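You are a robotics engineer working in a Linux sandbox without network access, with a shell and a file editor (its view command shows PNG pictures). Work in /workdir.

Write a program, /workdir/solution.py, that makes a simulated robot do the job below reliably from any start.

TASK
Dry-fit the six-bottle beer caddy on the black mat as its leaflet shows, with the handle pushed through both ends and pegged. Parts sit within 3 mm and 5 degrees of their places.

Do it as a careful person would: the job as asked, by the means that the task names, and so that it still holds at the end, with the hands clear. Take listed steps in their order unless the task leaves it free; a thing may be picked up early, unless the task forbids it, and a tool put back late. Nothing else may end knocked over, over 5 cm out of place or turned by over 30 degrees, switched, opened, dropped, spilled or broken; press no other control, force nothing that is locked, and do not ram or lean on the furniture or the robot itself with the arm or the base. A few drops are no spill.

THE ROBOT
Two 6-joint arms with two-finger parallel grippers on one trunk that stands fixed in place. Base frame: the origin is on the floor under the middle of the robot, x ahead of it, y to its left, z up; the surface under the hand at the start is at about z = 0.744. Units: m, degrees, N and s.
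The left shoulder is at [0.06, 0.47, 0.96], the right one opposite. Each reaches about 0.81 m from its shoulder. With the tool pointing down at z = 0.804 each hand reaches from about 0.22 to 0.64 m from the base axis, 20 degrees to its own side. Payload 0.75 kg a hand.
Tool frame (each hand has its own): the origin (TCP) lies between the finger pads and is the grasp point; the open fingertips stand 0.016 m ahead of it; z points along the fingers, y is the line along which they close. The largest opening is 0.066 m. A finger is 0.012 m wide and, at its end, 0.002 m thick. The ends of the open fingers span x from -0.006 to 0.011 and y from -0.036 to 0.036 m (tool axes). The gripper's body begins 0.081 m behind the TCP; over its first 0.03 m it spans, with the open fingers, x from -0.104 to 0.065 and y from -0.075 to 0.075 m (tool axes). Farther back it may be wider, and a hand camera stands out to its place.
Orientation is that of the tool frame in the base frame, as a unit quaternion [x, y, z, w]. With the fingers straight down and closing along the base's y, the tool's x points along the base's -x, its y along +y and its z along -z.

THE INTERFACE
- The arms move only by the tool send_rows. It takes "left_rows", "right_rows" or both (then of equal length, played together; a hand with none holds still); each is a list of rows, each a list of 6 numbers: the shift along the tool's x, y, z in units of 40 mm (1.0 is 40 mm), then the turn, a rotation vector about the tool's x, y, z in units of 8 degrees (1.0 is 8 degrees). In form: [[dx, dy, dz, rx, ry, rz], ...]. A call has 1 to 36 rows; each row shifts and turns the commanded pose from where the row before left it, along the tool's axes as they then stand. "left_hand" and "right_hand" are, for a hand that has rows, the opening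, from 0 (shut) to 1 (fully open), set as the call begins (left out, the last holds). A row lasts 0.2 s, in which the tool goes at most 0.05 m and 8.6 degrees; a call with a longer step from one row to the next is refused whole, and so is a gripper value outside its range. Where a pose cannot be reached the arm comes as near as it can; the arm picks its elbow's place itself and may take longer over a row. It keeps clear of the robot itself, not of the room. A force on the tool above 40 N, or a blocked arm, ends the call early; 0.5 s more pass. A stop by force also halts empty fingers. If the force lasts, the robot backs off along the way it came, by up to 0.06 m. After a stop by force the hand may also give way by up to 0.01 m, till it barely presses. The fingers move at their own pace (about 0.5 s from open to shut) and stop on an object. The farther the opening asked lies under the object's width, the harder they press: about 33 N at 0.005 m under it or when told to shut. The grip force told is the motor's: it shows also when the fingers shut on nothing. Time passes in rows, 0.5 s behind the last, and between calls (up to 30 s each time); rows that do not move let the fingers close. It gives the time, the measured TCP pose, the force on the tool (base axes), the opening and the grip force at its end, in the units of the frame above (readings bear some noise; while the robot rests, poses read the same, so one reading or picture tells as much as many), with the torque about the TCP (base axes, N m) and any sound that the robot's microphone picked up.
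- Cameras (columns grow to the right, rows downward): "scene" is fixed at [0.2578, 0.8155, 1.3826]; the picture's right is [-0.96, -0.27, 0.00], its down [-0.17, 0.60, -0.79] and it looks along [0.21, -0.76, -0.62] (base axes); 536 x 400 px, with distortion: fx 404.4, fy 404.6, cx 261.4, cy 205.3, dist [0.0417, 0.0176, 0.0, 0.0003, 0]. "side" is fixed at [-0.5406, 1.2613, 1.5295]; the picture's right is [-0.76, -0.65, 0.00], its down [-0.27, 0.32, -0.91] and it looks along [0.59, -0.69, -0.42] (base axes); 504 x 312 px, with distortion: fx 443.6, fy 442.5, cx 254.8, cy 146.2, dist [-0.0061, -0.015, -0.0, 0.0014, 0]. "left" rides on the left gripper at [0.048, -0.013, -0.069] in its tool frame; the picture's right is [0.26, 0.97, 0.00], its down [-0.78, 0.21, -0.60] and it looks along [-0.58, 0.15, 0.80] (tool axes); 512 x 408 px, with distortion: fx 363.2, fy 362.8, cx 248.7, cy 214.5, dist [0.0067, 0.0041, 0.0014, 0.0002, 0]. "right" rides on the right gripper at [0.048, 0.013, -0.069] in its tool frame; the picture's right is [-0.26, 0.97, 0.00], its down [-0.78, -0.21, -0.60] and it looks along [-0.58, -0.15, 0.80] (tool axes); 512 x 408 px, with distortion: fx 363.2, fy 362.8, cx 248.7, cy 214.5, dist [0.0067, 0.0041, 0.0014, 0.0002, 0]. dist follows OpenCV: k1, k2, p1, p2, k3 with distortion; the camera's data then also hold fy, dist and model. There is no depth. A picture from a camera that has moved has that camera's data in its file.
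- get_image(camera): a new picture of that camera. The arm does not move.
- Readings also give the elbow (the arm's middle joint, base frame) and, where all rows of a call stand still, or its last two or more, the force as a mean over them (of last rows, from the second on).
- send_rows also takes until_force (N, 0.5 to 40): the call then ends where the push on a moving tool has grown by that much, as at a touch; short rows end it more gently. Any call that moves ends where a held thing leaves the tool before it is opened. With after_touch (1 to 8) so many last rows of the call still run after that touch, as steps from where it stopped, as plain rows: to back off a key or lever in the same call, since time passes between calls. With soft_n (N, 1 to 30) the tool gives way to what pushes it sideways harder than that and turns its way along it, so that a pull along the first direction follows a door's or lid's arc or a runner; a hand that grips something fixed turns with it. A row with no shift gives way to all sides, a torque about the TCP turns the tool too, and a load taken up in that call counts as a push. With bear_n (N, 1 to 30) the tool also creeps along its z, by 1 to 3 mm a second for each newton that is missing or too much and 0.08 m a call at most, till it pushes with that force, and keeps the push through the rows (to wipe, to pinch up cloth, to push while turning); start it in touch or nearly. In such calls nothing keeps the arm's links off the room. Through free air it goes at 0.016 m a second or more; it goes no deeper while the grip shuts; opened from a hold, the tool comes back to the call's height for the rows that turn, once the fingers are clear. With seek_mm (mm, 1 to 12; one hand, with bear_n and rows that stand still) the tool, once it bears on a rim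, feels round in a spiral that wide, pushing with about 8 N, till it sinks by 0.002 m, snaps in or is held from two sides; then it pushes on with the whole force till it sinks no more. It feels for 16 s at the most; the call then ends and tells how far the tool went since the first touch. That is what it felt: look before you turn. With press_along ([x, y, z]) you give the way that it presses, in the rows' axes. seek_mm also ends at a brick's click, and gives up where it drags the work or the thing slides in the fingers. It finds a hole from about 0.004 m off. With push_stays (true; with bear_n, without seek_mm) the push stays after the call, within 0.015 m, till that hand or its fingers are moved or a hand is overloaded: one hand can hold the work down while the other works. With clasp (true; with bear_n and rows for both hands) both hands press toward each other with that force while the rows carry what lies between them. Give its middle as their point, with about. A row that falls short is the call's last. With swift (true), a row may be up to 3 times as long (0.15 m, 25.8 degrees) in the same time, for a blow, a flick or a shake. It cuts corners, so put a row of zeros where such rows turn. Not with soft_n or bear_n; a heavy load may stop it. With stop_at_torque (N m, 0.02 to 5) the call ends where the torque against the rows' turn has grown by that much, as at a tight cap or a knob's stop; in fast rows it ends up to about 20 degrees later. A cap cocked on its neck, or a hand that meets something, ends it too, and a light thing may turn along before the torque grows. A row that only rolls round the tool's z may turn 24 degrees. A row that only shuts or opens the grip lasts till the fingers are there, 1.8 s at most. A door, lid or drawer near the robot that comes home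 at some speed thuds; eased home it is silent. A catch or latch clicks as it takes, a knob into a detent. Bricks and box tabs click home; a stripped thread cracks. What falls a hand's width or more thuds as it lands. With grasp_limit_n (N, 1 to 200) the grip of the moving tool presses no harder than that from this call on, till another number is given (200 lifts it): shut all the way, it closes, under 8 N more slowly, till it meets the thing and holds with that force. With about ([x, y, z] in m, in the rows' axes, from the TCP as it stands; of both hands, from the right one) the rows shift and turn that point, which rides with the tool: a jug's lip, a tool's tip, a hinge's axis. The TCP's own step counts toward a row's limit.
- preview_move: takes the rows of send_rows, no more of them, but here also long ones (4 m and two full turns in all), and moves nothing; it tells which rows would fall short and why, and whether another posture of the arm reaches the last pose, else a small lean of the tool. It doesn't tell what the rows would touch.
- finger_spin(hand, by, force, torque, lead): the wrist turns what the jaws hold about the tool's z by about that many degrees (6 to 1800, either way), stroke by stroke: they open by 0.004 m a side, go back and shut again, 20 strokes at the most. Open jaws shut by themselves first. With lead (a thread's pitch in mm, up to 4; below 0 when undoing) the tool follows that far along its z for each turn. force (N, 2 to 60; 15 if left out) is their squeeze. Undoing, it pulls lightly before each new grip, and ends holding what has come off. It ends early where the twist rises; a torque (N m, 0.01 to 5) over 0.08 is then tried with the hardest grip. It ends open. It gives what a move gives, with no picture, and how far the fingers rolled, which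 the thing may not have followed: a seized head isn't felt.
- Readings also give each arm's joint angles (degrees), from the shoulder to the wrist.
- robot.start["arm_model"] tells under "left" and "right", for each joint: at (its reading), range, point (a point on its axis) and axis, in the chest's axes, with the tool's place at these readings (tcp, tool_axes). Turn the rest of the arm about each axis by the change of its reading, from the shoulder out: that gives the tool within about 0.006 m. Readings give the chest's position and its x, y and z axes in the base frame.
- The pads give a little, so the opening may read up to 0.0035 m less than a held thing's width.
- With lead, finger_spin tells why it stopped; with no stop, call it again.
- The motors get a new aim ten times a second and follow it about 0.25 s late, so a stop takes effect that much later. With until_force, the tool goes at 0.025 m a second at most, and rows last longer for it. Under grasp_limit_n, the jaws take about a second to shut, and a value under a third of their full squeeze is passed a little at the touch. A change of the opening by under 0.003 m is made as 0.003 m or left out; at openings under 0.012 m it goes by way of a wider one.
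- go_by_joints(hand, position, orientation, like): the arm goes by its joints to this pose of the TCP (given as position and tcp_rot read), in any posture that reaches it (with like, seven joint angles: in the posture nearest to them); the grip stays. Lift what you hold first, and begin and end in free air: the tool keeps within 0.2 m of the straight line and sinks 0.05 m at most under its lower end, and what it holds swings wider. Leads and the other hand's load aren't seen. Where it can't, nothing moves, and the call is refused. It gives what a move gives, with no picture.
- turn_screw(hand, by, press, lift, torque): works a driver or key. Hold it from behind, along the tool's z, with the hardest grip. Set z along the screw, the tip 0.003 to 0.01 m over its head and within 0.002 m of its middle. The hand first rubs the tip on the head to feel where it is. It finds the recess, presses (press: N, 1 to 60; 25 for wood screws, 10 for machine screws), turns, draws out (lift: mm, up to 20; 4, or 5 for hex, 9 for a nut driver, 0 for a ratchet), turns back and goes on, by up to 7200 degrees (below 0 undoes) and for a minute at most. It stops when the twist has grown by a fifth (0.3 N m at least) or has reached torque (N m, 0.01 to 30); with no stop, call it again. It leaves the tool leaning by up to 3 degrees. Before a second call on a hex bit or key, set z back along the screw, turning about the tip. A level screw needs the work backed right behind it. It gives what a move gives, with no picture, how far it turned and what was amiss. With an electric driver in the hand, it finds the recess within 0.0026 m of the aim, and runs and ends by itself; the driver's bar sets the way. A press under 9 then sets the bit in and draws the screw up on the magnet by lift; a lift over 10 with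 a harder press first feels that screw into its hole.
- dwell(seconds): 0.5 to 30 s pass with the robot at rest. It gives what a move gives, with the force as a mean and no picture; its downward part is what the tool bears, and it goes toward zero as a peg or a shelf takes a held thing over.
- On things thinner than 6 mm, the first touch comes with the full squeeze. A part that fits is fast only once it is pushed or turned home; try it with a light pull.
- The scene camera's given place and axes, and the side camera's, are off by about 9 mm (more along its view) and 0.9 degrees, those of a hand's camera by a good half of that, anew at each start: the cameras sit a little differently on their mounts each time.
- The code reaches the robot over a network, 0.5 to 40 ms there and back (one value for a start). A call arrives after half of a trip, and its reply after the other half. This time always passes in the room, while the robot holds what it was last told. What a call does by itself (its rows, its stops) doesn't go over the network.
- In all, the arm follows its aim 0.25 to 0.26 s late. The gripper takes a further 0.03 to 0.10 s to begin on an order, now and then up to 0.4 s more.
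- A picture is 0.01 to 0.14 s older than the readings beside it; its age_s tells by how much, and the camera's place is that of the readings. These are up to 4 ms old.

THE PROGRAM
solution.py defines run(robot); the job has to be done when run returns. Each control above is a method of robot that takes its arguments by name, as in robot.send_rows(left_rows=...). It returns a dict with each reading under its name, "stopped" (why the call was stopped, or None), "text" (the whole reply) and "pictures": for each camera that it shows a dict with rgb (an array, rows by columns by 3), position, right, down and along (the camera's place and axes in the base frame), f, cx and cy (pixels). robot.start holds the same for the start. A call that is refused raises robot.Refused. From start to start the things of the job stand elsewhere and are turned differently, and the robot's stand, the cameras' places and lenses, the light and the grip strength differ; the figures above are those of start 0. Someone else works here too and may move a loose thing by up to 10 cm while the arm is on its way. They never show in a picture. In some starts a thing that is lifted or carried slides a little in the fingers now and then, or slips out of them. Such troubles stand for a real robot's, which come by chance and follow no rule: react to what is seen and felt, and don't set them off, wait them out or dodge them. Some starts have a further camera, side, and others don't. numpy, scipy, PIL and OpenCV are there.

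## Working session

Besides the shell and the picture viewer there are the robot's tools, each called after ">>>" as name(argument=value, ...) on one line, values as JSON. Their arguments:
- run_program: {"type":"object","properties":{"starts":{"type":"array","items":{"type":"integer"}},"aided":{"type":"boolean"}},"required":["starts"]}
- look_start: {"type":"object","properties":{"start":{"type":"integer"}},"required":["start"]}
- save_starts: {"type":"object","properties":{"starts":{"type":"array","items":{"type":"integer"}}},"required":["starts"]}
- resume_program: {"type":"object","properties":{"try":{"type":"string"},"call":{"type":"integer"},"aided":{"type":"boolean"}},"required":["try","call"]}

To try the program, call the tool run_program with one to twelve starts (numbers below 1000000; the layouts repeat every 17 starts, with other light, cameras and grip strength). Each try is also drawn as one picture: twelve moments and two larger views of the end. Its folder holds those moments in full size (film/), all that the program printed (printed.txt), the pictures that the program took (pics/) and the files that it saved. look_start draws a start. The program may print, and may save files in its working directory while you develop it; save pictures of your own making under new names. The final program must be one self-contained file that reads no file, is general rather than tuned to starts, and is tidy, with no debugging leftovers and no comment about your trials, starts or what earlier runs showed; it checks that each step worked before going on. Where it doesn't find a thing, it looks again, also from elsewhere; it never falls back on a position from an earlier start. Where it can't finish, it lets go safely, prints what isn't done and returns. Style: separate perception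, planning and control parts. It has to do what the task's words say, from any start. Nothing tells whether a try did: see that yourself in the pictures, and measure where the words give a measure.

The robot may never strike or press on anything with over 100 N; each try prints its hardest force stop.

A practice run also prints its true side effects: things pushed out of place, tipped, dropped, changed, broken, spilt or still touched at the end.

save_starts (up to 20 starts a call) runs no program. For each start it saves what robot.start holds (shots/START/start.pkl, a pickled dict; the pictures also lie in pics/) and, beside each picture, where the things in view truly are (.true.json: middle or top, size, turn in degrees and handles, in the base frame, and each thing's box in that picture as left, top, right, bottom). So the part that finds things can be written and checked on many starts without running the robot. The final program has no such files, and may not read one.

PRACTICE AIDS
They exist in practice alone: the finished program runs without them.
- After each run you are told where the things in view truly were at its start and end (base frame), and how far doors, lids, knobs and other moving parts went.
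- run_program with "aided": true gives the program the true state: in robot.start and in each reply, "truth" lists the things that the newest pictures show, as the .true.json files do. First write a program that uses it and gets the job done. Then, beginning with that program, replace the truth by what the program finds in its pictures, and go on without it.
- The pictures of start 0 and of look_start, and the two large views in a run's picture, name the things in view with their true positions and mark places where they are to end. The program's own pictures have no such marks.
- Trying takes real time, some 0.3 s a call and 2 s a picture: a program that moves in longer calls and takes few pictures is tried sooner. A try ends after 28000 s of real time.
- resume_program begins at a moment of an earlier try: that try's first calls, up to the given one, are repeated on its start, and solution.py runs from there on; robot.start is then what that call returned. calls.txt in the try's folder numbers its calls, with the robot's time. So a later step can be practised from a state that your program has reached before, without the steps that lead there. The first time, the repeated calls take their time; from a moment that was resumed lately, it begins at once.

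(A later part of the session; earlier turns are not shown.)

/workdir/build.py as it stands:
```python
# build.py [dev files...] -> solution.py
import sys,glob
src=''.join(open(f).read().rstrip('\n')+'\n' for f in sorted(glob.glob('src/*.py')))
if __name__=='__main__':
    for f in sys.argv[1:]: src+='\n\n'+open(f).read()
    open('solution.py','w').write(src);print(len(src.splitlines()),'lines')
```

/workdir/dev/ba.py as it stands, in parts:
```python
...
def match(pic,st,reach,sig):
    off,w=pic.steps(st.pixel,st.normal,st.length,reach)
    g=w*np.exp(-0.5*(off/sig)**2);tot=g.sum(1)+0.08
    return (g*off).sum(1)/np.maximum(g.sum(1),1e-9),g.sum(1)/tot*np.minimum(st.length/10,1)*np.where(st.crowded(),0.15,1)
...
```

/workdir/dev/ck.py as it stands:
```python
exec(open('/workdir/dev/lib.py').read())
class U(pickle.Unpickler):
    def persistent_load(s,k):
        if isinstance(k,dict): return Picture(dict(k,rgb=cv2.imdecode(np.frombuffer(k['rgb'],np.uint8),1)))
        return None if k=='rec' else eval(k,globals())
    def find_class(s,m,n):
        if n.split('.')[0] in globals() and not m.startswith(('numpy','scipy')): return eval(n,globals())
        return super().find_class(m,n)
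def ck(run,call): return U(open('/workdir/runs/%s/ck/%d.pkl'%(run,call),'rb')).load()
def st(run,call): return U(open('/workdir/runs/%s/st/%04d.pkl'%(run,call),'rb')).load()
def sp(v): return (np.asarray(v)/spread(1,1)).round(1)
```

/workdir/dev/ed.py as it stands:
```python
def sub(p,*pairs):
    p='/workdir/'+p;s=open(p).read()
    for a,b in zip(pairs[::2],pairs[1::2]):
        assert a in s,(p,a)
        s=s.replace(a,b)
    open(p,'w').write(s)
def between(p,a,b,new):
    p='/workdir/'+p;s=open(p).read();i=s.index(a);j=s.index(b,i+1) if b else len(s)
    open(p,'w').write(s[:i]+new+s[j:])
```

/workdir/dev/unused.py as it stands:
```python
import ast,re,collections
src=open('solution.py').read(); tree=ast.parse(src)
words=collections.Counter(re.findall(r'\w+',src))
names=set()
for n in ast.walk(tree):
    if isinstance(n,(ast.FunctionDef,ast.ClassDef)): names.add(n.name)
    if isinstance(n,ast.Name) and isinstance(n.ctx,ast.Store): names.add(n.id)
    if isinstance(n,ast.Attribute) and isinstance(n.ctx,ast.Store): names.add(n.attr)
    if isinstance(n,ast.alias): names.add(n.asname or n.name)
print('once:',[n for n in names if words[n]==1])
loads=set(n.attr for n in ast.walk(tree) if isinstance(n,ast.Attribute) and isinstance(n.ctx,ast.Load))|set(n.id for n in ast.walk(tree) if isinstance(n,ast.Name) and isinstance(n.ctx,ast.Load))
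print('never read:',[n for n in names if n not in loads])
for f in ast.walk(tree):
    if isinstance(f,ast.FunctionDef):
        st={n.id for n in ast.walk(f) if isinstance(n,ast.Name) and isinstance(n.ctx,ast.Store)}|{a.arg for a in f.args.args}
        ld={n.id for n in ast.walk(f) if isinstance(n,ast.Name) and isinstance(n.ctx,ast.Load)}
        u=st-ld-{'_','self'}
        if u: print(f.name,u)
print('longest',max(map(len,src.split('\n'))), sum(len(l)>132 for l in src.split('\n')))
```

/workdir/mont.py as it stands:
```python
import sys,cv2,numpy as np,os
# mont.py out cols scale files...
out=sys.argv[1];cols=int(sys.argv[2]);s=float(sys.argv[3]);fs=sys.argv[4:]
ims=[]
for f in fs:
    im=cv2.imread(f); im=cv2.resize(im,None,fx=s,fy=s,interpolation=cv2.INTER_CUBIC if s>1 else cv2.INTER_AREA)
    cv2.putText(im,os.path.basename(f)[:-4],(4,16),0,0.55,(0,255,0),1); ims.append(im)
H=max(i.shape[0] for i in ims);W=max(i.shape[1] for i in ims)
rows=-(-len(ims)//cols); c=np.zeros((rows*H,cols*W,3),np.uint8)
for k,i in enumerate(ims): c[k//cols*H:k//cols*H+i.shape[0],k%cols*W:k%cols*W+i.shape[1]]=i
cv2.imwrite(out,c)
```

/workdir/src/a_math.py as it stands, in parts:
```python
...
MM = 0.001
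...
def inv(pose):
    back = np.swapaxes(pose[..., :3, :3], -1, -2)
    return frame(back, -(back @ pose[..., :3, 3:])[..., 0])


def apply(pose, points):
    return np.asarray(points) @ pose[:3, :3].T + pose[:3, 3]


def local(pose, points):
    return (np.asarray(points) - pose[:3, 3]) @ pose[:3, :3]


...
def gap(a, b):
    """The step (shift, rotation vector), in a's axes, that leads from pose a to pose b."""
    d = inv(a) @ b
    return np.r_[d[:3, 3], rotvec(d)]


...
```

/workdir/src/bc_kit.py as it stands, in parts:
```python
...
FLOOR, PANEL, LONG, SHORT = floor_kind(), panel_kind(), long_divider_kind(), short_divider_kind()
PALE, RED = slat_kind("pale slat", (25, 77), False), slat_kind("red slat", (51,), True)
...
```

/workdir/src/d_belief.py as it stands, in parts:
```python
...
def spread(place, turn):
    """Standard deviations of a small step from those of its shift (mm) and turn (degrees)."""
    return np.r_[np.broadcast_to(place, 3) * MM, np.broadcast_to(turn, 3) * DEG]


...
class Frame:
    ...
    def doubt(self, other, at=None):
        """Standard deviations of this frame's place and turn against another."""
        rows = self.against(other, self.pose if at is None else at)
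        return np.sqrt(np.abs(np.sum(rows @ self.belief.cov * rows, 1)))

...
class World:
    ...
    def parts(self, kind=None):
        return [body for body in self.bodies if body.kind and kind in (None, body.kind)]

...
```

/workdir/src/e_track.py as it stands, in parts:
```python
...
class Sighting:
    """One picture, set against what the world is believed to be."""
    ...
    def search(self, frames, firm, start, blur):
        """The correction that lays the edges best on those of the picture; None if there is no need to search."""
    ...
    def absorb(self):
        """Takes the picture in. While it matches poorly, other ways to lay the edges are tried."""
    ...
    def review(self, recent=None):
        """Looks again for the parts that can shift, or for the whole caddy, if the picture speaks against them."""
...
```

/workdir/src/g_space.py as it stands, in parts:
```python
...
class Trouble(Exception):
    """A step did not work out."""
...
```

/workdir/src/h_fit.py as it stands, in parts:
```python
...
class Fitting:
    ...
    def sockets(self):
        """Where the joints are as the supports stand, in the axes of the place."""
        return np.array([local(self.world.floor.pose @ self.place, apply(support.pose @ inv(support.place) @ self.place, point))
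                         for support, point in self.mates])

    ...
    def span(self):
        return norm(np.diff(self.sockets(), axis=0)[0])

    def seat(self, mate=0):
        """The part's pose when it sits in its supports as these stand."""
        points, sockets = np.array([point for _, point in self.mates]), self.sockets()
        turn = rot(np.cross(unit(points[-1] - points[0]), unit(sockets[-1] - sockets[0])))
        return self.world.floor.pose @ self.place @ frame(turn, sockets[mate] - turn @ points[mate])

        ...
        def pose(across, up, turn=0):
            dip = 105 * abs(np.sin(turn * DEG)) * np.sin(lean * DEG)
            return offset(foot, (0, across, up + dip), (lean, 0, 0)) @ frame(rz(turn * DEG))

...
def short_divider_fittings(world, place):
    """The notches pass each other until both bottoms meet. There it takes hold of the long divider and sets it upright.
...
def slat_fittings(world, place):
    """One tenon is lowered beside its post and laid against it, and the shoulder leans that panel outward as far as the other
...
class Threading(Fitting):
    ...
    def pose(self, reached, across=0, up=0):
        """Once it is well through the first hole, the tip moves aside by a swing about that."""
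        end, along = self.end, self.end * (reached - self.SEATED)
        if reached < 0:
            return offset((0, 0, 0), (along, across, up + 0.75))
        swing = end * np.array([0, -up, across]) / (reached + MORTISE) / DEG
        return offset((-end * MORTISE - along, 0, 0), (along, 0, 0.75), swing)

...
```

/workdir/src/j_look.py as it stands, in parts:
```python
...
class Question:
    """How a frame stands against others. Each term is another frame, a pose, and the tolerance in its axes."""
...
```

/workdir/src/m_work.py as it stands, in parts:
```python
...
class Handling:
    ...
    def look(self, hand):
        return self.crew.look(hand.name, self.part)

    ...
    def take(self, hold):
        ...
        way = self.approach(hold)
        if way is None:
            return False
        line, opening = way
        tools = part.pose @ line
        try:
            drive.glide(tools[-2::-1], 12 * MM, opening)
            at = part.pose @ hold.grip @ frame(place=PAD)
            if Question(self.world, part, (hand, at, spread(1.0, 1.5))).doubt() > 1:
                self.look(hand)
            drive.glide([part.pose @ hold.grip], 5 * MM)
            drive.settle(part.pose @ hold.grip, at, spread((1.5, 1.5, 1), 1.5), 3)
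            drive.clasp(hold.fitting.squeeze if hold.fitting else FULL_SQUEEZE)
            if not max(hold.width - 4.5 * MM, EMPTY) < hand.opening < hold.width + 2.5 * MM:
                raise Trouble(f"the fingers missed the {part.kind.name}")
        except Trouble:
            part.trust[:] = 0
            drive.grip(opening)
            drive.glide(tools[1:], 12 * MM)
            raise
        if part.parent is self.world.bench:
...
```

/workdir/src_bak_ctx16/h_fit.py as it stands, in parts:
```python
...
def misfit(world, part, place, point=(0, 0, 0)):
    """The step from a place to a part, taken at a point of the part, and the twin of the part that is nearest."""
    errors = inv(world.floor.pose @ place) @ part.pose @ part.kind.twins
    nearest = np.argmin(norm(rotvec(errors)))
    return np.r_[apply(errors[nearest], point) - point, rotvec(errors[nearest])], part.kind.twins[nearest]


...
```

```bash
cd /workdir; grep -n "CHECKPOINT" runs/074_start262/log.txt; awk '/CHECKPOINT 4 /{f=1} f' runs/074_start262/log.txt | grep -E "remainder|TROUBLE|  fit [a-z]|fit ->| take [a-z]|regain|adopt|seek|back_out|put_down|CHECKPOINT|grip ->|look ->" | sed 's/ lead \[[^]]*\]//; s/  */ /g; s/array//g; s/np\.//g' | cut -c1-200 | head -90
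```

```text
1:   0     3 CHECKPOINT 0 survey 0
46:  14    40 CHECKPOINT 1 set_floor 14
102:  68    77 CHECKPOINT 2 end panel 68
142:  90   100 CHECKPOINT 3 end panel 90
203: 128   146 CHECKPOINT 4 long divider 128
258: 159   187 CHECKPOINT 5 short divider 159
 128 146 CHECKPOINT 4 long divider 128
 128 147 take long_divider0 right c[-23. 0. 66.] tilt 30 head -90 q[ 43. 23. 114. -23. 67. 147.] cost 0.0
 130 149 look -> right long_divider0 656/0.53
 132 151 look -> right long_divider0 1063/0.49
 140 163 look -> left floor0 1304/0.64 end_panel0 125/0.73 end_panel1 698/0.36 long_divider0 1144/0.67 red_slat0 472/0.73 red_slat1 144/0.54 top_rail0 1055/0.81 top_rail1 190/0.87 peg1 72/0.75 | inhan
 142 167 regain -> ('end_panel0', False)
 142 167 look -> left floor0 1071/0.57 end_panel0 231/0.51! end_panel1 439/0.40 long_divider0 1314/0.61 red_slat0 459/0.71 red_slat1 132/0.46 top_rail0 1062/0.80 top_rail1 190/0.78 peg1 73/0.74 | inha
 144 171 look -> left floor0 785/0.65 end_panel0 278/0.70 end_panel1 489/0.33 long_divider0 986/0.55 red_slat0 459/0.76 red_slat1 127/0.51 top_rail0 1077/0.80 top_rail1 190/0.87 peg1 73/0.77 | inhand 
 144 171 remainder -> 5.8 of 5.0 astray 2.3 off [-1.3 3.7 4.8 -0.3 0.1 0.3]
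 146 175 regain -> ('end_panel0', False)
 146 176 look -> left floor0 1002/0.60 end_panel0 231/0.50! end_panel1 435/0.35 long_divider0 1294/0.62 red_slat0 459/0.76 red_slat1 127/0.48 top_rail0 1076/0.82 top_rail1 190/0.82 peg1 73/0.72 | inha
 148 178 look -> left floor0 1062/0.61 end_panel0 220/0.51 end_panel1 413/0.39 long_divider0 1310/0.61 red_slat0 460/0.73 red_slat1 127/0.39 top_rail0 1076/0.82 top_rail1 190/0.84 peg1 73/0.71 | inhan
 152 182 look -> left floor0 786/0.63 end_panel0 289/0.61 end_panel1 518/0.32 long_divider0 971/0.55 red_slat0 461/0.77 red_slat1 128/0.54 top_rail0 1085/0.81 top_rail1 190/0.88 peg1 73/0.75 | inhand 
 152 182 remainder -> 1.5 of 5.0 astray 1.2 off [ 0.7 1.4 1.1 -0.1 0.2 0.3]
 153 183 grip -> right F [-8. -7. -1.] w 12.9
 155 184 grip -> right F [-9. -8. -1.] w 27.8
 156 185 look -> left floor0 776/0.61 end_panel0 212/0.59 end_panel1 478/0.32 long_divider0 879/0.63 red_slat0 461/0.75 red_slat1 128/0.48 top_rail0 1086/0.77 top_rail1 191/0.73 peg1 73/0.74
 157 185 grip -> right F [-5. -6. -0.] w 34.0
 159 187 look -> left floor0 765/0.63 end_panel0 262/0.65 end_panel1 503/0.28 long_divider0 1032/0.67 red_slat0 461/0.74 red_slat1 128/0.48 top_rail0 1086/0.76 top_rail1 191/0.71 peg1 73/0.73
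 159 187 fit -> (([ 0.9, 0.4, -0.6, -0.5, 0.1, 0.1]), 'floor', ([ 1. , -1.7, 0.5, 0.2, -0.1, -3.4]))
 159 187 adopt -> ('long_divider0', True_, ([ 0.9, 0.4, -0.6, -0.5, 0.1, 0.1]))
 159 187 CHECKPOINT 5 short divider 159
 159 187 take short_divider0 right c[-40. 0. 61.] tilt 60 head 0 q[ 50. 32. 121. -112. 45. 151.] cost 0.0
 161 189 look -> right floor0 137/0.65 end_panel0 887/0.54 short_divider0 467/0.65 short_divider1 623/0.72
 163 191 look -> right floor0 235/0.64 end_panel0 228/0.46 short_divider0 736/0.57 short_divider1 311/0.71
 170 199 look -> left floor0 979/0.53 end_panel0 788/0.55 end_panel1 1819/0.54 long_divider0 643/0.59 short_divider0 775/0.71 top_rail0 474/0.57 top_rail1 105/0.72 | inhand [ 0.4 0.1 0.5 0.4 0.2 -0. ]
 172 201 look -> left floor0 978/0.58 end_panel0 743/0.56 end_panel1 1821/0.54 long_divider0 499/0.53 short_divider0 753/0.66 top_rail0 473/0.60 top_rail1 117/0.70 | inhand [0.4 0.1 0.4 0.4 0.4 0.4]
 177 203 regain -> ('short_divider1', False)
 177 203 look -> left floor0 975/0.53 end_panel0 734/0.56 end_panel1 1833/0.53 long_divider0 497/0.54 short_divider0 748/0.69 top_rail0 496/0.61 top_rail1 117/0.64 | inhand [0.4 0.1 0.3 0.4 0.5 0.5]
 180 205 regain -> ('short_divider1', False)
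 180 205 look -> left floor0 974/0.56 end_panel0 724/0.56 end_panel1 1840/0.55 long_divider0 497/0.55 short_divider0 753/0.69 top_rail0 495/0.59 top_rail1 128/0.65 | inhand [0.4 0.1 0.3 0.4 0.5 0.6]
 182 207 look -> left floor0 973/0.57 end_panel0 599/0.61 end_panel1 1843/0.56 long_divider0 458/0.57 short_divider0 715/0.71 top_rail0 494/0.61 top_rail1 130/0.67 | inhand [0.4 0.1 0.1 0.4 0.6 0.7]
 182 207 remainder -> -0.5 of 4.0 astray 0.7 off [ 0.3 -0.6 -0.5 -0.1 -0.4 0.1]
 183 209 look -> left floor0 973/0.52 end_panel0 599/0.62 end_panel1 1854/0.56 long_divider0 458/0.54 short_divider0 715/0.70 top_rail0 494/0.65 top_rail1 130/0.66 | inhand [0.3 0.1 0.1 0.3 0.6 0.8]
 185 211 look -> left floor0 925/0.63 end_panel0 467/0.59 end_panel1 1844/0.55 long_divider0 419/0.58 short_divider0 591/0.71 top_rail0 483/0.65 top_rail1 128/0.64 | inhand [ 0.4 0.1 -0. 0.3 0.6 0.8]
 190 213 regain -> ('long_divider0', True)
 190 213 look -> left floor0 934/0.62 end_panel0 467/0.59 end_panel1 1858/0.56 long_divider0 433/0.56 short_divider0 604/0.69 top_rail0 483/0.64 top_rail1 130/0.67 | inhand [0.4 0.1 0. 0.4 0.6 0.7]
 192 215 look -> left floor0 914/0.63 end_panel0 456/0.60 end_panel1 1859/0.54 long_divider0 434/0.23 short_divider0 604/0.68 top_rail0 483/0.67 top_rail1 128/0.68 | inhand [0.4 0.1 0. 0.3 0.7 0.7]
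 196 220 look -> left floor0 922/0.61 end_panel0 422/0.57 end_panel1 1828/0.56 long_divider0 412/0.43 short_divider0 523/0.68 top_rail0 448/0.65 top_rail1 129/0.67 | inhand [ 0.3 0.1 -0.1 0.2 0.8 0.9]
 196 220 remainder -> 7.8 of 5.0 astray 2.7 off [ 2.5 1.4 7.9 0.2 -0.8 -0.2]
 199 224 regain -> ('long_divider0', True)
 199 224 look -> left floor0 772/0.76 end_panel0 430/0.65 end_panel1 1356/0.43 long_divider0 654/0.63 short_divider0 471/0.65 top_rail0 372/0.66 | inhand [ 0.3 0.1 -0.1 0.2 0.8 0.5]
 201 226 regain -> ('long_divider0', True)
 201 226 look -> left floor0 800/0.73 end_panel0 419/0.43 end_panel1 1355/0.44 long_divider0 655/0.63 short_divider0 493/0.66 top_rail0 395/0.63 | inhand [ 0.3 0.1 -0. 0.3 0.8 0.4]
 206 229 regain -> ('long_divider0', True)
 206 229 look -> left floor0 680/0.79 end_panel0 412/0.52 end_panel1 1354/0.44 long_divider0 754/0.58 short_divider0 501/0.68 top_rail0 396/0.69 | inhand [0.3 0.1 0. 0.3 0.8 0.4]
 211 232 look -> left floor0 656/0.81 end_panel0 427/0.50 end_panel1 1322/0.38 long_divider0 758/0.35 short_divider0 520/0.65 top_rail0 407/0.65 | inhand [0.2 0.1 0.1 0.3 0.9 0.5]
 218 239 regain -> ('long_divider0', False)
 218 239 look -> left floor0 645/0.82 end_panel0 489/0.58 end_panel1 1353/0.43 long_divider0 752/-0.00! short_divider0 446/0.55 top_rail0 362/0.63 | inhand [0.2 0.1 0.2 0. 1. 0.5]
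 218 239 remainder -> 2.4 of 5.0 astray 1.6 off [-0.7 1.5 2.4 0.1 -0.2 -0.2]
 224 243 regain -> ('long_divider0', False)
 224 243 look -> left floor0 592/0.80 end_panel0 475/0.58 end_panel1 1355/0.43 long_divider0 806/0.01! short_divider0 397/0.59 top_rail0 303/0.67 | inhand [ 0.5 0.1 0.2 -0.1 0.5 0.3]
 224 243 remainder -> 7.0 of 30.0 astray 2.8 off [ 1.9 2.6 7. 0.8 -0.1 -0.2]
 225 244 grip -> right F [-1. -2. 1.] w 34.0
 227 245 regain -> ('long_divider0', False)
 227 245 regain -> ('short_divider0', True)
 227 245 look -> left floor0 740/0.80 end_panel0 518/0.57 end_panel1 1335/0.42 long_divider0 817/-0.00! short_divider0 568/0.54 top_rail0 432/0.64
 227 245 fit -> (([ 1.9, 0.4, 6.2, -2.3, -4.2, -0.1]), 'floor', ([ 1. , -0.8, 0.5, 0.3, -0. , -3.4]))
 230 250 regain -> ('long_divider0', False)
 230 250 look -> right floor0 770/0.66 end_panel0 462/0.61 end_panel1 104/0.36 long_divider0 1365/0.01! short_divider0 1023/0.61
 230 250 adopt -> ('short_divider0', False_, ([ 1.7, 0.5, 5.8, -2.1, -4.2, -0.5]))
 231 252 regain -> ('long_divider0', False)
 231 252 regain -> ('floor0', False)
 231 252 look -> right floor0 759/0.65 end_panel0 451/0.59 end_panel1 104/0.46 long_divider0 1366/-0.01! short_divider0 1021/0.58
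 231 252 adopt -> ('short_divider0', False_, ([ 1.9, 0.5, 5.5, -2.1, -4.4, -0.3]))
 231 253 take short_divider0 right c[-40. 0. 61.] tilt 72 head -4 q[ 61. 56. 72. -90. 60. 122.] cost 0.0
 233 256 regain -> ('long_divider0', False)
 233 256 look -> right end_panel0 1329/0.73 end_panel1 139/0.29 long_divider0 709/-0.01! short_divider0 267/0.50
 235 258 regain -> ('long_divider0', False)
 235 258 regain -> ('floor0', False)
 235 258 look -> right long_divider0 804/-0.02! short_divider0 497/0.28
 247 266 regain -> ('long_divider0', False)
 247 266 look -> left floor0 772/0.84 end_panel0 197/0.59 end_panel1 1334/0.41 long_divider0 697/0.34! short_divider0 715/0.79 top_rail0 480/0.63 | inhand [-1. 0. -0.2 0.1 0.5 0.5]
 249 268 regain -> ('long_divider0', False)
 249 268 look -> left floor0 774/0.83 end_panel0 243/0.70 end_panel1 1323/0.41 long_divider0 585/0.38! short_divider0 657/0.70 top_rail0 480/0.64 | inhand [-1. 0. -0.4 0.1 0.6 0.6]
 252 270 regain -> ('long_divider0', False)
 252 270 look -> left floor0 810/0.83 end_panel0 277/0.67 end_panel1 1324/0.42 long_divider0 577/0.38! short_divider0 651/0.67 top_rail0 480/0.65 | inhand [-1. 0. -0.4 0.1 0.6 0.6]
 254 272 regain -> ('long_divider0', False)
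 254 272 look -> left floor0 882/0.82 end_panel0 311/0.69 end_panel1 1325/0.40 long_divider0 602/0.32! short_divider0 618/0.64 top_rail0 480/0.66 | inhand [-1.1 0. -0.4 0.2 0.5 0.6]
 254 272 remainder -> 0.8 of 4.0 astray 0.6 off [0.4 0.4 0.8 0. 0. 0. ]
 255 274 regain -> ('long_divider0', False)
 255 274 look -> left floor0 882/0.82 end_panel0 311/0.71 end_panel1 1325/0.41 long_divider0 602/0.32! short_divider0 618/0.62 top_rail0 480/0.67 | inhand [-1.1 0. -0.5 0.2 0.6 0.6]
 257 276 regain -> ('long_divider0', False)
 257 276 look -> left floor0 823/0.81 end_panel0 388/0.68 end_panel1 1316/0.42 long_divider0 671/0.31! short_divider0 544/0.59 top_rail0 457/0.67 | inhand [-1.1 0. -0.5 0.2 0.5 0.5]
 262 278 regain -> ('long_divider0', False)
 262 278 look -> left floor0 811/0.82 end_panel0 394/0.69 end_panel1 1326/0.41 long_divider0 710/0.33! short_divider0 554/0.60 top_rail0 480/0.65 | inhand [-1.1 0. -0.6 0.2 0.5 0.5]
 265 282 regain -> ('long_divider0', False)
 265 282 look -> left floor0 811/0.80 end_panel0 451/0.58 end_panel1 1328/0.41 long_divider0 764/0.12! short_divider0 509/0.59 top_rail0 352/0.68 | inhand [-1.1 0.1 -0.5 0. 0.5 0.5]
 265 282 remainder -> 0.3 of 5.0 astray 2.9 off [-2.9 0.2 0.3 -0. -0. 0. ]
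 271 286 regain -> ('long_divider0', False)
```

```bash
cd /workdir && n=$(grep -n "slipped" runs/074_start268/log.txt | head -1 | cut -d: -f1); sed -n "$((n-32)),$((n+12))p" runs/074_start268/log.txt | sed 's/ lead \[[^]]*\]//; s/  */ /g; s/\(floor\|end_panel\|long_divider\|short_divider\|red_slat\|top_rail\)[0-9] [0-9]*\/[-0-9.]*!\? \?//g' | cut -c1-190
```

```text
 393 441 adopt -> ('red_slat1', np.True_, array([ 0.1, 0.1, -0.3, 1.3, 0. , 0.1]))
 393 441 CHECKPOINT 11 pale slat 393
 393 442 plan -> [('left', 0.0), ('right', 12.2)]
 393 442 take pale_slat2 left c[0. 0. 0.] tilt 0 head 90 q[ 18. 27. 112. -1. 41. 17.] cost 0.0
 395 444 travel -> 4 corners q[ 18. 16. 109. -1. 55. 17.] left err [-1.1 -0.2 -2. ] 0.4 F [14. -4. -4.] w 65.9
 396 445 look -> left pale_slat2 919/0.70 pale_slat3 1082/0.61 peg0 168/0.68
 397 446 glide -> left err [ 1.2 1. -0.6] 0.2 F [ 3. -2. 5.] w 39.9
 398 447 look -> left pale_slat2 1276/0.60 pale_slat3 247/0.47
 399 447 glide -> left err [0.9 0.5 0.7] 0.2 F [4. 0. 5.] w 39.9
 399 447 settle [ 0.9 -0.5 0.7 0. -0. 0.2]
 399 447 settle -> [ 0.9 -0.5 0.7 0. -0. 0.2]
 400 447 take -> [-0.8 0. -0.4 -0. -0.1 -0. ]
 401 448 glide -> left err [ 0.3 -0.1 0.3] 0.2 F [-0. 1. -9.] w 10.8
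 401 448 plan -> [('left', 0.0), ('right', 12.2)]
 402 451 travel -> 2 corners q[ 20. -22. 108. 0. 80. 20.] right err [-0.8 -1.2 1.1] 0.3 F [ 1. 1. -5.] w 65.7
 403 452 travel -> 3 corners q[40. 31. 76. 52. 71. 90.] left err [ 0.7 -1.1 0.3] 0.5 F [-15. 10. -2.] w 10.8
 403 452 take pale_slat2 right c[-118. 0. 13.] tilt 19 head 79 q[ 53. 16. 69. 9. 78. -11.] cost 12.2
 404 453 travel -> 2 corners q[ 51. 14. 56. 9. 93. -10.] right err [-0.9 -2. 0.4] 0.4 F [-10. -14. -12.] w 65.7
 405 455 regain -> ('pale_slat2', False)
 405 455 look -> right pale_slat0 222/0.50 pale_slat1 326/0.63 pale_slat2 492/0.30! | inhand [-34.7 -0.1 115. 0.1 68.8 0.5]
 406 456 glide -> right err [ 1. 0.5 -1.2] 0.4 F [2. 1. 6.] w 33.6
 407 457 regain -> ('pale_slat2', False)
 407 458 look -> right pale_slat0 178/0.44 pale_slat1 410/0.66 pale_slat2 644/0.09! handle0 69/0.69 | inhand [-34.7 -0.1 115. 0.1 68.8 0.5]
 408 459 glide -> right err [-1.2 1. -0.9] 0.1 F [2. 2. 6.] w 33.6
 408 459 settle [ 0. -1.4 -1.3 0.1 0. 0. ]
 409 459 settle -> [-0.1 -0.1 0.4 -0.1 0.3 0.1]
 410 459 take -> [ 0.2 0. -0.5 0. -0.4 -0. ]
 411 460 grip -> left F [-8. 5. -0.] w 39.8
 412 461 glide -> left err [-1.1 -0.9 -0.5] 0.2 F [ 3. -4. -7.] w 39.8
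 412 461 plan -> [('right', 11.0)]
 412 461 fit pale_slat2 fitting 4.6 right c[-119. 0. 13.] tilt 65 head 85 q[ 16. 56. 55. 72. 63. -102.] cost 11.0
 413 463 TEXT ['heard: thud', 'stopped in row 14 (right hand): the held thing left the tool; the commanded pose is now the measured one'] stopped in row 14 (right hand): the held thing left 
 414 463 send TROUBLE the pale slat slipped out of the right hand
 414 463 travel TROUBLE the pale slat slipped out of the right hand
 414 463 fit TROUBLE the pale slat slipped out of the right hand
 414 463 recover 
 415 463 grip -> right F [-4. -3. -3.] w 8.0
 415 464 best -> left promise 0.11
 417 465 travel -> 3 corners q[33. 30. 69. 29. 78. 29.] left err [2.5 1.7 1. ] 0.3 F [ 20. -11. 1.] w 65.8
 418 466 look -> left pale_slat0 260/0.55 pale_slat1 571/0.64 peg1 77/0.58
 418 466 seek pale_slat2
 418 466 inspect pale_slat2 trust [0. 0.]
 418 466 best -> left promise 1.32
 419 467 travel -> 2 corners q[-5. 30. 89. 32. 92. 7.] left err [4. 1.6 1.9] 0.6 F [16. 1. -4.] w 65.8
 420 468 regain -> ('pale_slat2', False)
```

```bash
cd /workdir && cat > dev/t_l2.py <<'EOF'
import sys
exec(open('/workdir/dev/ck.py').read())
run=sys.argv[1]
for call in map(int,sys.argv[2:]):
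    w,name,pic,recent=st(run,call)
    h=w.parts(LONG)[0];b=sp(w.misfit(h,*LONG.places)[0])
    s=Sighting(w,name,pic);s.absorb();s.review(recent)
    print(call,b,sp(w.misfit(h,*LONG.places)[0]),h in s.refound,s.evidence[h].support[0].round(2),'short',sp(w.misfit(recent,SHORT.places[0])[0]))
EOF
timeout 100 python3 dev/t_l2.py 074_start262 180 182 185 190 192 196 199 201 206 211 218; python3 mont.py v/a.png 3 0.62 runs/074_start262/ov/{0185,0190,0196,0199,0211,0218}_left.jpg; sed -n '/^def short_divider_fittings/,/^def slat/p' src/h_fit.py
```

```text
180 [ 1.2  0.9 -0.5  0.2  0.1 -0.1] [ 1.3  1.  -0.5  0.3  0.1 -0.1] False 0.55 short [ 0.6 -1.4 72.3  0.2 -0.4  0.2]
182 [ 1.3  1.  -0.5  0.3  0.1 -0.1] [ 1.3  1.  -0.4  0.4  0.1 -0.2] False 0.57 short [ 1.  -2.  61.1 -0.1 -0.4  0.1]
185 [ 1.4  1.1 -0.4  0.4  0.1 -0.2] [ 1.4  1.1 -0.4  0.4  0.1 -0.2] False 0.58 short [ 0.5 -2.6 37.2 -0.3 -0.1 -0.1]
190 [ 1.4  1.1 -0.4  0.4  0.1 -0.2] [-0.   0.8  0.2  0.3 -0.4 -0.8] True 0.56 short [ 1.7 -0.8 37.8  0.1 -0.4  0.2]
192 [-0.   0.8  0.2  0.3 -0.4 -0.8] [-1.4  0.7  0.9  1.5 -0.2 -0.3] False 0.23 short [-0.3  0.7 37.8  0.2 -0.4  0.3]
196 [-1.4  0.7  0.9  1.5 -0.2 -0.3] [-1.2 -0.1  1.1  0.8 -0.  -0.2] False 0.43 short [ 2.3  2.6 34.   0.2 -0.8 -0.2]
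199 [-1.2 -0.1  1.1  0.8 -0.  -0.2] [ 1.8  0.5  3.1  1.8 -0.  -0.1] True 0.63 short [-0.6  0.5 39.3  0.2  0.  -0.1]
201 [ 1.8  0.5  3.1  1.8 -0.  -0.1] [ 2.8 -0.2  4.1  1.8  0.6  0.4] True 0.63 short [-1.3 -1.9 40.  -0.1 -0.2  0.3]
206 [ 2.8 -0.2  4.1  1.8  0.6  0.4] [ 2.3 -1.1  6.   1.9 -0.6  0.6] True 0.58 short [-2.4 -2.8 42.   0.4 -0.2  0.1]
211 [ 2.3 -1.1  6.   1.9 -0.6  0.6] [ 1.7 -1.4  6.4  1.1 -0.2  0.7] False 0.35 short [-0.8 -2.6 45.9  0.3 -0.5  0.3]
218 [ 1.7 -1.4  6.4  1.1 -0.2  0.7] [ 1.7 -1.5  6.5  1.1 -0.2  0.7] False -0.0 short [-0.7 -0.1 34.   0.1 -0.2 -0.2]
def short_divider_fittings(world, place):
    """The notches pass each other until both bottoms meet. There it takes hold of the long divider and sets it upright.
    A push would only wedge it, so it is lowered gently; if it binds, it slides home as the fingers open."""
    crossing = (0, 0, 35)

    def stages(wiggle):
        first = [(0, 0, 75), (0, 0, 69), (wiggle / 2, 0, 68), (-wiggle / 2, 0, 67), (0, 0, 66), (0, 0, 62)]
        upright = np.diff(made.sockets(), axis=0)[0, 0] / MM
        feeling = [(x + upright * share ** 2 / 2, y, 35 - 5 * share) for x, y, share in rosette(0.9 * wiggle, 15)]
        second = [(0, 0, 39), *feeling, (0.7 * upright, 0, 29), (upright, 0, 25)]
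        third = [(0, 0, 25), (0, 0, 25), (0, 0, -1)]
        first, second, third = ([offset(crossing, stroke) for stroke in strokes] for strokes in (first, second, third))
        return [Stage(0, spread((0.8, 0.8, 2), 0.7), first, 4),
                Stage(0, spread((0.7, 0.7, 2), 0.8), second, 5, play=4 + abs(upright)), Stage(1, None, third, 30)]

    mates = [(world.fitted(LONG)[0], crossing), (world.floor, crossing)]
    made = Fitting(world, place, mates, offset(crossing, (0, 0, 100)), stages)
    made.ahead = 10 * MM
    return [made]


def panel_mates(world, place, end, height):
    """The joints with both end panels, the one at the given end first."""
    panels = sorted(world.fitted(PANEL), key=lambda panel: -end * panel.place[0, 3])
    return [(panel, (side * MORTISE, 0, height - place[2, 3] / MM)) for panel, side in zip(panels, (end, -end))]


def away_from(end):
    return lambda x: 0.5 * (end * x > 10)


def spanning(end, height, along, first, second):
    """The offset of a part between the panels whose two ends are each so much (mm) aside and above the height."""
    (aside, above), (yaw, pitch) = np.add(first, second) / 2, end * np.subtract(first, second) / (2 * MORTISE) / DEG
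    return offset((0, 0, 0), (end * along, aside, height + above), (0, -pitch, yaw))


def slat_fittings(world, place):
```

```bash
cd /workdir && python3 - <<'EOF'
import glob,re
n=0;bad=[]
for f in sorted(glob.glob('runs/06[3-7]_*/log.txt')+glob.glob('runs/07[34]_*/log.txt')):
    L=open(f).read().split('\n');i=0
    for i,l in enumerate(L):
        m=re.match(r'\s*(\d+)\s+\d+\s+take (\w+\d) (left|right)',l)
        if not m: continue
        looks=[];j=i+1
        while j<len(L) and not re.search(r'take ->|take TROUBLE|approach -> REPLAN',L[j]):
            if 'look ->' in L[j]:
                k=re.search(m[2]+r' (\d+)/([-0-9.]+)(!?)',L[j]);looks.append((k[2]+k[3]) if k else '-');held='inhand' in L[j]
            j+=1
        if j<len(L) and 'take ->' in L[j] and 'False' not in L[j]:
            n+=1
            if looks and looks[-1].endswith('!'): bad.append((f[5:17],m[1],m[2],held,looks))
print(n,len(bad))
for b in bad[:40]: print(b)
EOF
```

```text
1382 29
('063_start207', '196', 'long_divider0', False, ['0.58', '0.46!'])
('063_start208', '87', 'end_panel1', False, ['0.54', '0.53!'])
('063_start209', '79', 'end_panel1', False, ['0.40', '0.36!'])
('063_start211', '69', 'end_panel1', False, ['0.51', '0.47!'])
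('064_start212', '87', 'end_panel1', False, ['0.51', '0.42!'])
('064_start214', '115', 'end_panel1', False, ['0.60', '0.37!'])
('064_start215', '60', 'end_panel0', False, ['0.60', '0.54!'])
('064_start216', '128', 'end_panel1', False, ['0.55', '0.59!'])
('064_start217', '92', 'end_panel1', False, ['0.40', '0.33!'])
('064_start218', '391', 'red_slat0', True, ['0.36', '0.15!'])
('064_start220', '629', 'handle0', False, ['0.74', '0.29!'])
('064_start221', '74', 'end_panel1', False, ['0.48', '0.51!'])
('065_start222', '156', 'long_divider0', False, ['0.61', '0.49!'])
('065_start225', '127', 'end_panel1', False, ['0.52', '0.54!'])
('065_start226', '107', 'end_panel1', False, ['0.78', '0.44!'])
('065_start227', '85', 'end_panel1', False, ['0.61!', '0.61!'])
('065_start228', '68', 'end_panel1', False, ['0.62', '0.48!'])
('065_start230', '85', 'end_panel1', False, ['0.47', '0.48!'])
('065_start231', '94', 'end_panel1', False, ['0.59', '0.48!'])
('066_start232', '102', 'end_panel1', False, ['0.53', '0.57!'])
('066_start235', '78', 'end_panel1', False, ['0.54', '0.55!'])
('066_start237', '112', 'end_panel1', False, ['0.56', '0.52!'])
('066_start239', '668', 'peg1', False, ['-', '0.56!'])
('067_start249', '91', 'end_panel1', False, ['0.49', '0.47!'])
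('067_start250', '78', 'end_panel1', False, ['0.54', '0.43!'])
('067_start250', '553', 'handle0', False, ['0.49', '0.00!'])
('073_start262', '119', 'end_panel1', False, ['0.54', '0.59!'])
('074_start262', '90', 'end_panel1', False, ['0.55', '0.56!'])
('074_start268', '403', 'pale_slat2', True, ['0.30!', '0.09!'])
```

View /workdir/v/a.png

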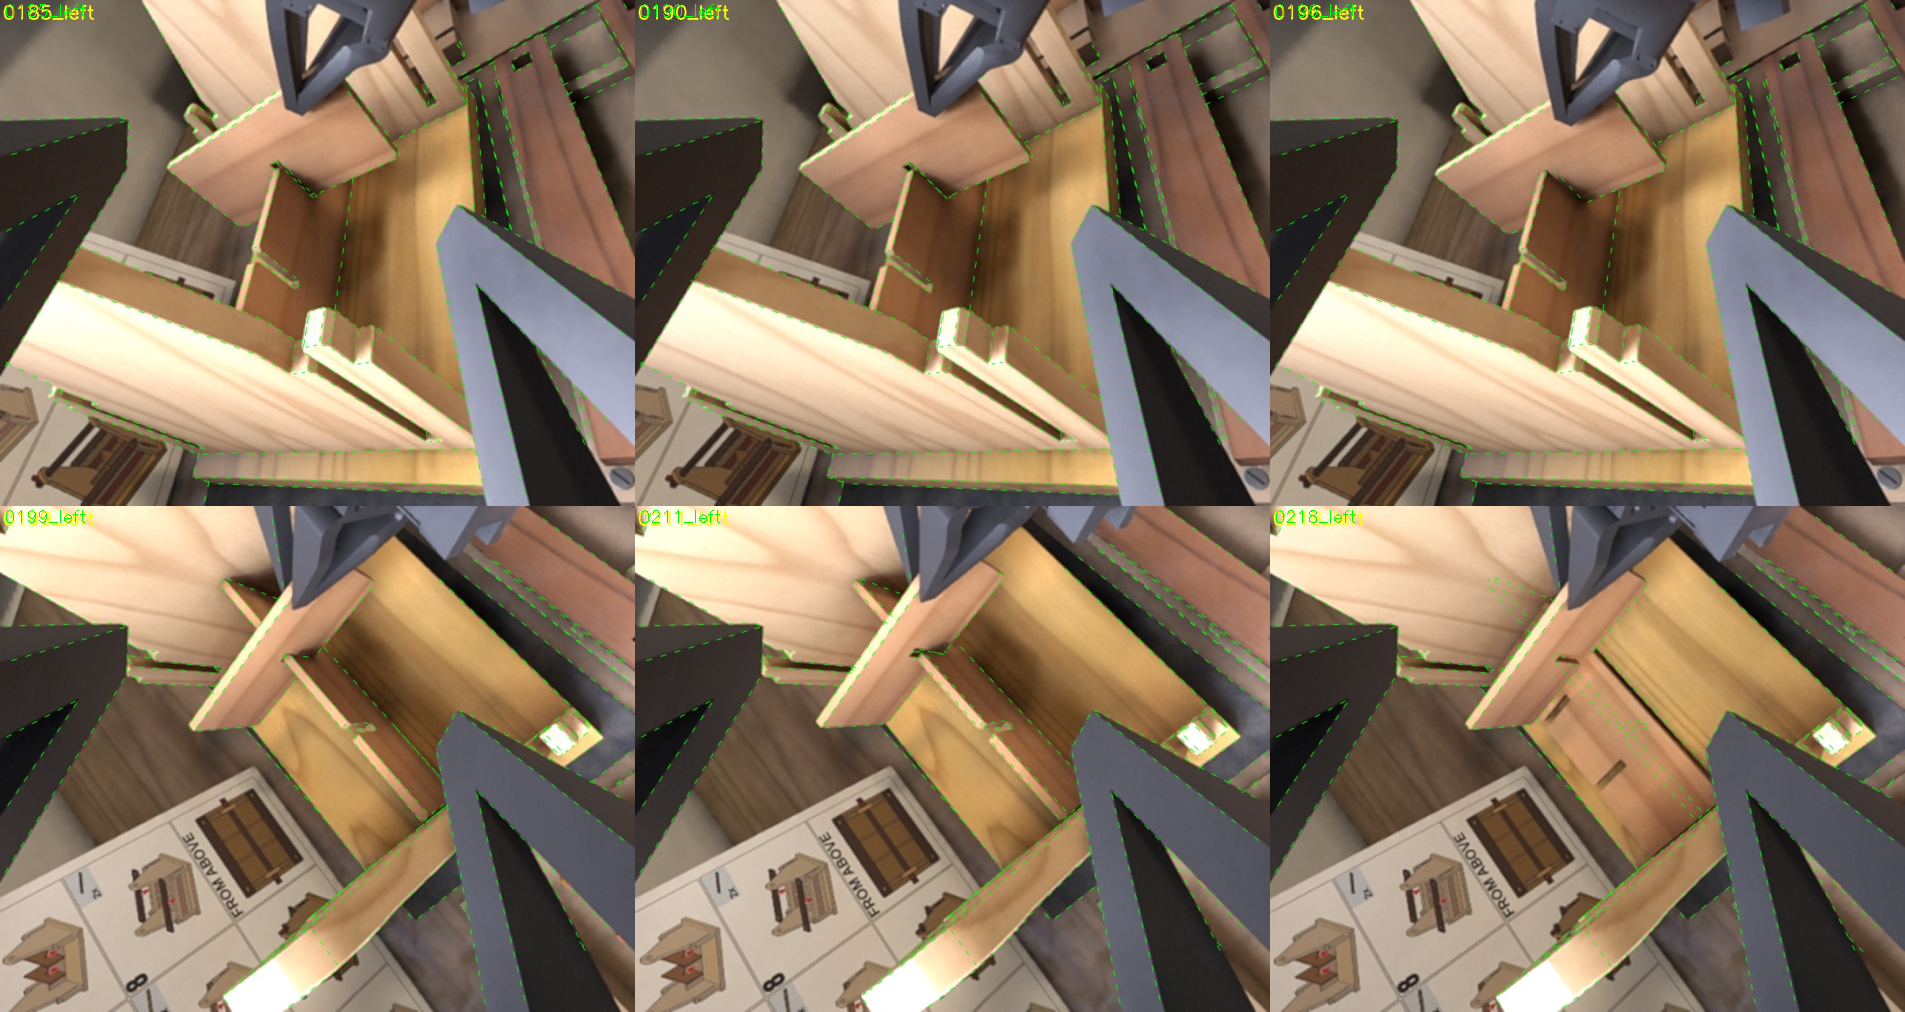

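```bash
cd /workdir && sed -n 1,75p src/h_fit.py
```

```text
# ---------------------------------------------------------------- planning: how each part goes in

def offset(point, place, turn=(0, 0, 0)):
    """A turn (degrees) about a point of a part, and then a shift (both mm)."""
    return moved(about(np.array(point) * MM, rot(np.array(turn) * DEG)), np.array(place) * MM)


class Stage:
    """One stroke of a fitting: the part's poses, as offsets from its seat, on the way into one support."""

    def __init__(self, mate, tolerance, path, slack, way=-EZ, play=4):
        """tolerance: of the first pose, or None where the joint guides;
        slack, play: how far (mm) the stroke may end short, aside."""
        self.mate, self.tolerance, self.path, self.way = mate, tolerance, path, way
        self.slack, self.play = slack * MM, play * MM


class Fitting:
    """One manner of putting a part into its place."""

    begun = False  # it begins with the part in a joint
    halfway = False  # it ends before the part is in its place
    leeway = np.inf  # how far the first support may stand from its own place
    care = 0.6  # how much a steady arm matters
    ahead = 20 * MM  # how far the hand may aim ahead of the part
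    squeeze = FULL_SQUEEZE

    def __init__(self, world, place, mates, entry, stages, cost=0.0, shun=np.zeros_like):
        """mates: (support, point of the joint in the seated part's axes); stages: a function of the wiggle (mm);
        shun: the cost of holding the part, as a function of where (mm) along it."""
        self.world, self.place, self.entry, self.stages, self.cost, self.shun = world, place, entry, stages, cost, shun
        self.mates = [(support, np.array(point) * MM) for support, point in mates]

    def sockets(self):
        """Where the joints are as the supports stand, in the axes of the place."""
        return np.array([local(self.world.floor.pose @ self.place, apply(support.pose @ inv(support.place) @ self.place, point))
                         for support, point in self.mates])

    def charge(self, grips):
        return self.cost + self.shun(grips[..., 0, 3] / MM)

    def span(self):
        return norm(np.diff(self.sockets(), axis=0)[0])

    def seat(self, mate=0):
        """The part's pose when it sits in its supports as these stand."""
        points, sockets = np.array([point for _, point in self.mates]), self.sockets()
        turn = rot(np.cross(unit(points[-1] - points[0]), unit(sockets[-1] - sockets[0])))
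        return self.world.floor.pose @ self.place @ frame(turn, sockets[mate] - turn @ points[mate])

    def outline(self):
        """The part's poses from the entry on, without the wiggles."""
        poses = [self.entry]
        for pose in (pose for stage in self.stages(0) for pose in (stage.path[0], stage.path[-1])):
            count = int(norm(gap(poses[-1], pose) / spread(35, 15)) + 0.9)
            poses += [blend(poses[-1], pose, (k + 1) / count) for k in range(count)]
        return self.seat() @ np.array([*poses[:-1], pose])

    def way_to(self, pose):
        """The outline from the entry to a pose that lies about on it, and how far off that is (1 is just tolerable)."""
        outline = self.outline()
        distances = [norm(gap(each, pose) / spread(30, 25)) for each in outline]
        return np.array([*outline[:max(np.argmin(distances), 1)], pose]), min(distances)


def rosette(radius, count):
    """Points (mm) whose joining lines criss-cross a disc near its middle, each with the share of the way."""
    angles = np.arange(count + 1) * 157 * DEG
    return np.c_[radius * np.cos(angles), radius * np.sin(angles), np.linspace(0, 1, count + 1)]


def panel_fittings(world, place):
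    """The panel is tilted, so that the far inner corner of its tenon dips into the mortise and is drawn against both walls."""
```

```bash
cd /workdir && cp -r src src_bak_ctx22 && cat > /tmp/e3.py <<'EOF'
exec(open('dev/ed.py').read())
sub('src/h_fit.py','''    care = 0.6 ''','''    rise = np.inf  # how far the part follows a support that it has dragged upwards
    care = 0.6 ''','''        return np.array([local(self.world.floor.pose @ self.place, apply(support.pose @ inv(support.place) @ self.place, point))
                         for support, point in self.mates])
''','''        joints = [apply(support.pose @ inv(support.place) @ self.place, point) for support, point in self.mates]
        highest = [(np.inf, np.inf, point[2] + self.rise) for _, point in self.mates]
        return np.minimum(local(self.world.floor.pose @ self.place, joints), highest)
''','''    made.ahead = 10 * MM
    return [made]


def panel_mates''','''    made.ahead, made.rise = 10 * MM, 0.5 * MM
    return [made]


def panel_mates''')
sub('src/m_work.py','''            if Question(self.world, part, (hand, at, spread(1.0, 1.5))).doubt() > 1:
                self.look(hand)
''','''            if Question(self.world, part, (hand, at, spread(1.0, 1.5))).doubt() > 1:
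                if self.look(hand).evidence[part].against and self.held and part.doubted < 2:
                    part.doubted += 1
                    raise Trouble(f"the {part.kind.name} has shifted in the other hand")
''')
EOF
python3 /tmp/e3.py; python3 build.py; python3 dev/unused.py | tail -3
cat > dev/t_l3.py <<'EOF'
import sys
exec(open('/workdir/dev/ck.py').read())
for call in (180,199,211):
    w,name,pic,recent=st('074_start262',call)
    f=short_divider_fittings(w,SHORT.places[0])[0];print(call,(f.sockets()/MM).round(1).tolist(),sp(gap(w.floor.pose@f.place,f.seat())))
w,name,pic,recent=st('074_start268',405)
for f in slat_fittings(w,PALE.places[2])[:1]: print((f.sockets()/MM).round(1).tolist(),f.span())
EOF
python3 dev/t_l3.py; python3 mont.py v/a.png 2 0.7 runs/074_start268/ov/{0405,0407}_right.jpg; awk '$1>=391 && $1<=430' runs/064_start218/log.txt | grep -E "TROUBLE|fit ->|regain|slide" | cut -c1-140
```

```text
3619 lines
once: ['__add__', '__len__']
never read: ['__add__', '__len__', '_']
longest 130 0
180 [[0.7, -1.3, 34.4], [0.0, -0.0, 35.0]] [ 0.7 -1.3 -0.6  0.   0.   0. ]
199 [[-0.8, 1.2, 35.5], [-0.0, -0.0, 35.0]] [-0.8  1.2  0.5  0.   0.   0. ]
211 [[-2.1, -1.9, 35.5], [-0.0, -0.0, 35.0]] [-2.1 -1.9  0.5  0.   0.   0. ]
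[[111.8, 0.0, 23.8], [-112.8, -0.1, 22.9]] 0.22461414554328946
 395   801   regain -> ('red_slat0', False)
 395   801   regain -> ('long_divider0', False)
 410   828 fit -> (array([ 0.1, -0.1,  0.3, -0.1, -0.1, -0.1]), 'floor', array([ 0.6, -0.7,  0.5,  0.2, -0. ,  3.5]))
```

View /workdir/v/a.png

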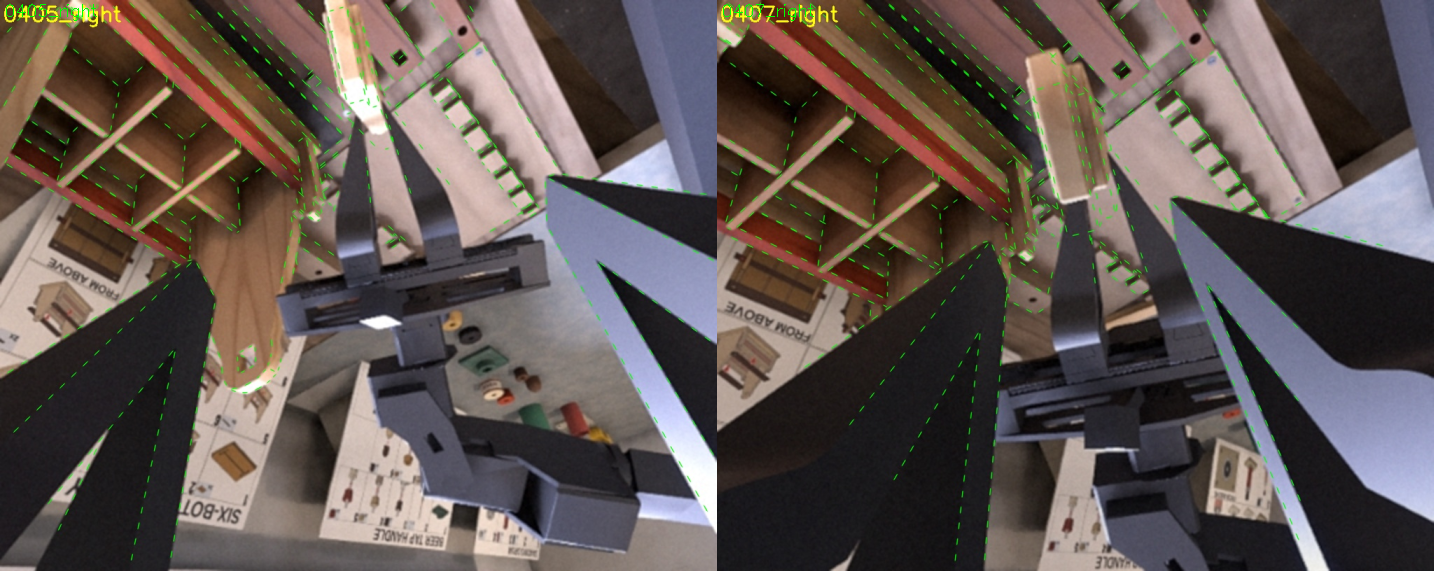

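```bash
cd /workdir && python3 build.py && python3 -m py_compile solution.py && grep -c "open(\|pickle\|import os" solution.py; md5sum solution.py; cp solution.py dev/sol_final_a.txt
```

```text
3619 lines
0
1f76983eccd6aec971be4d23b700a4de  solution.py
```

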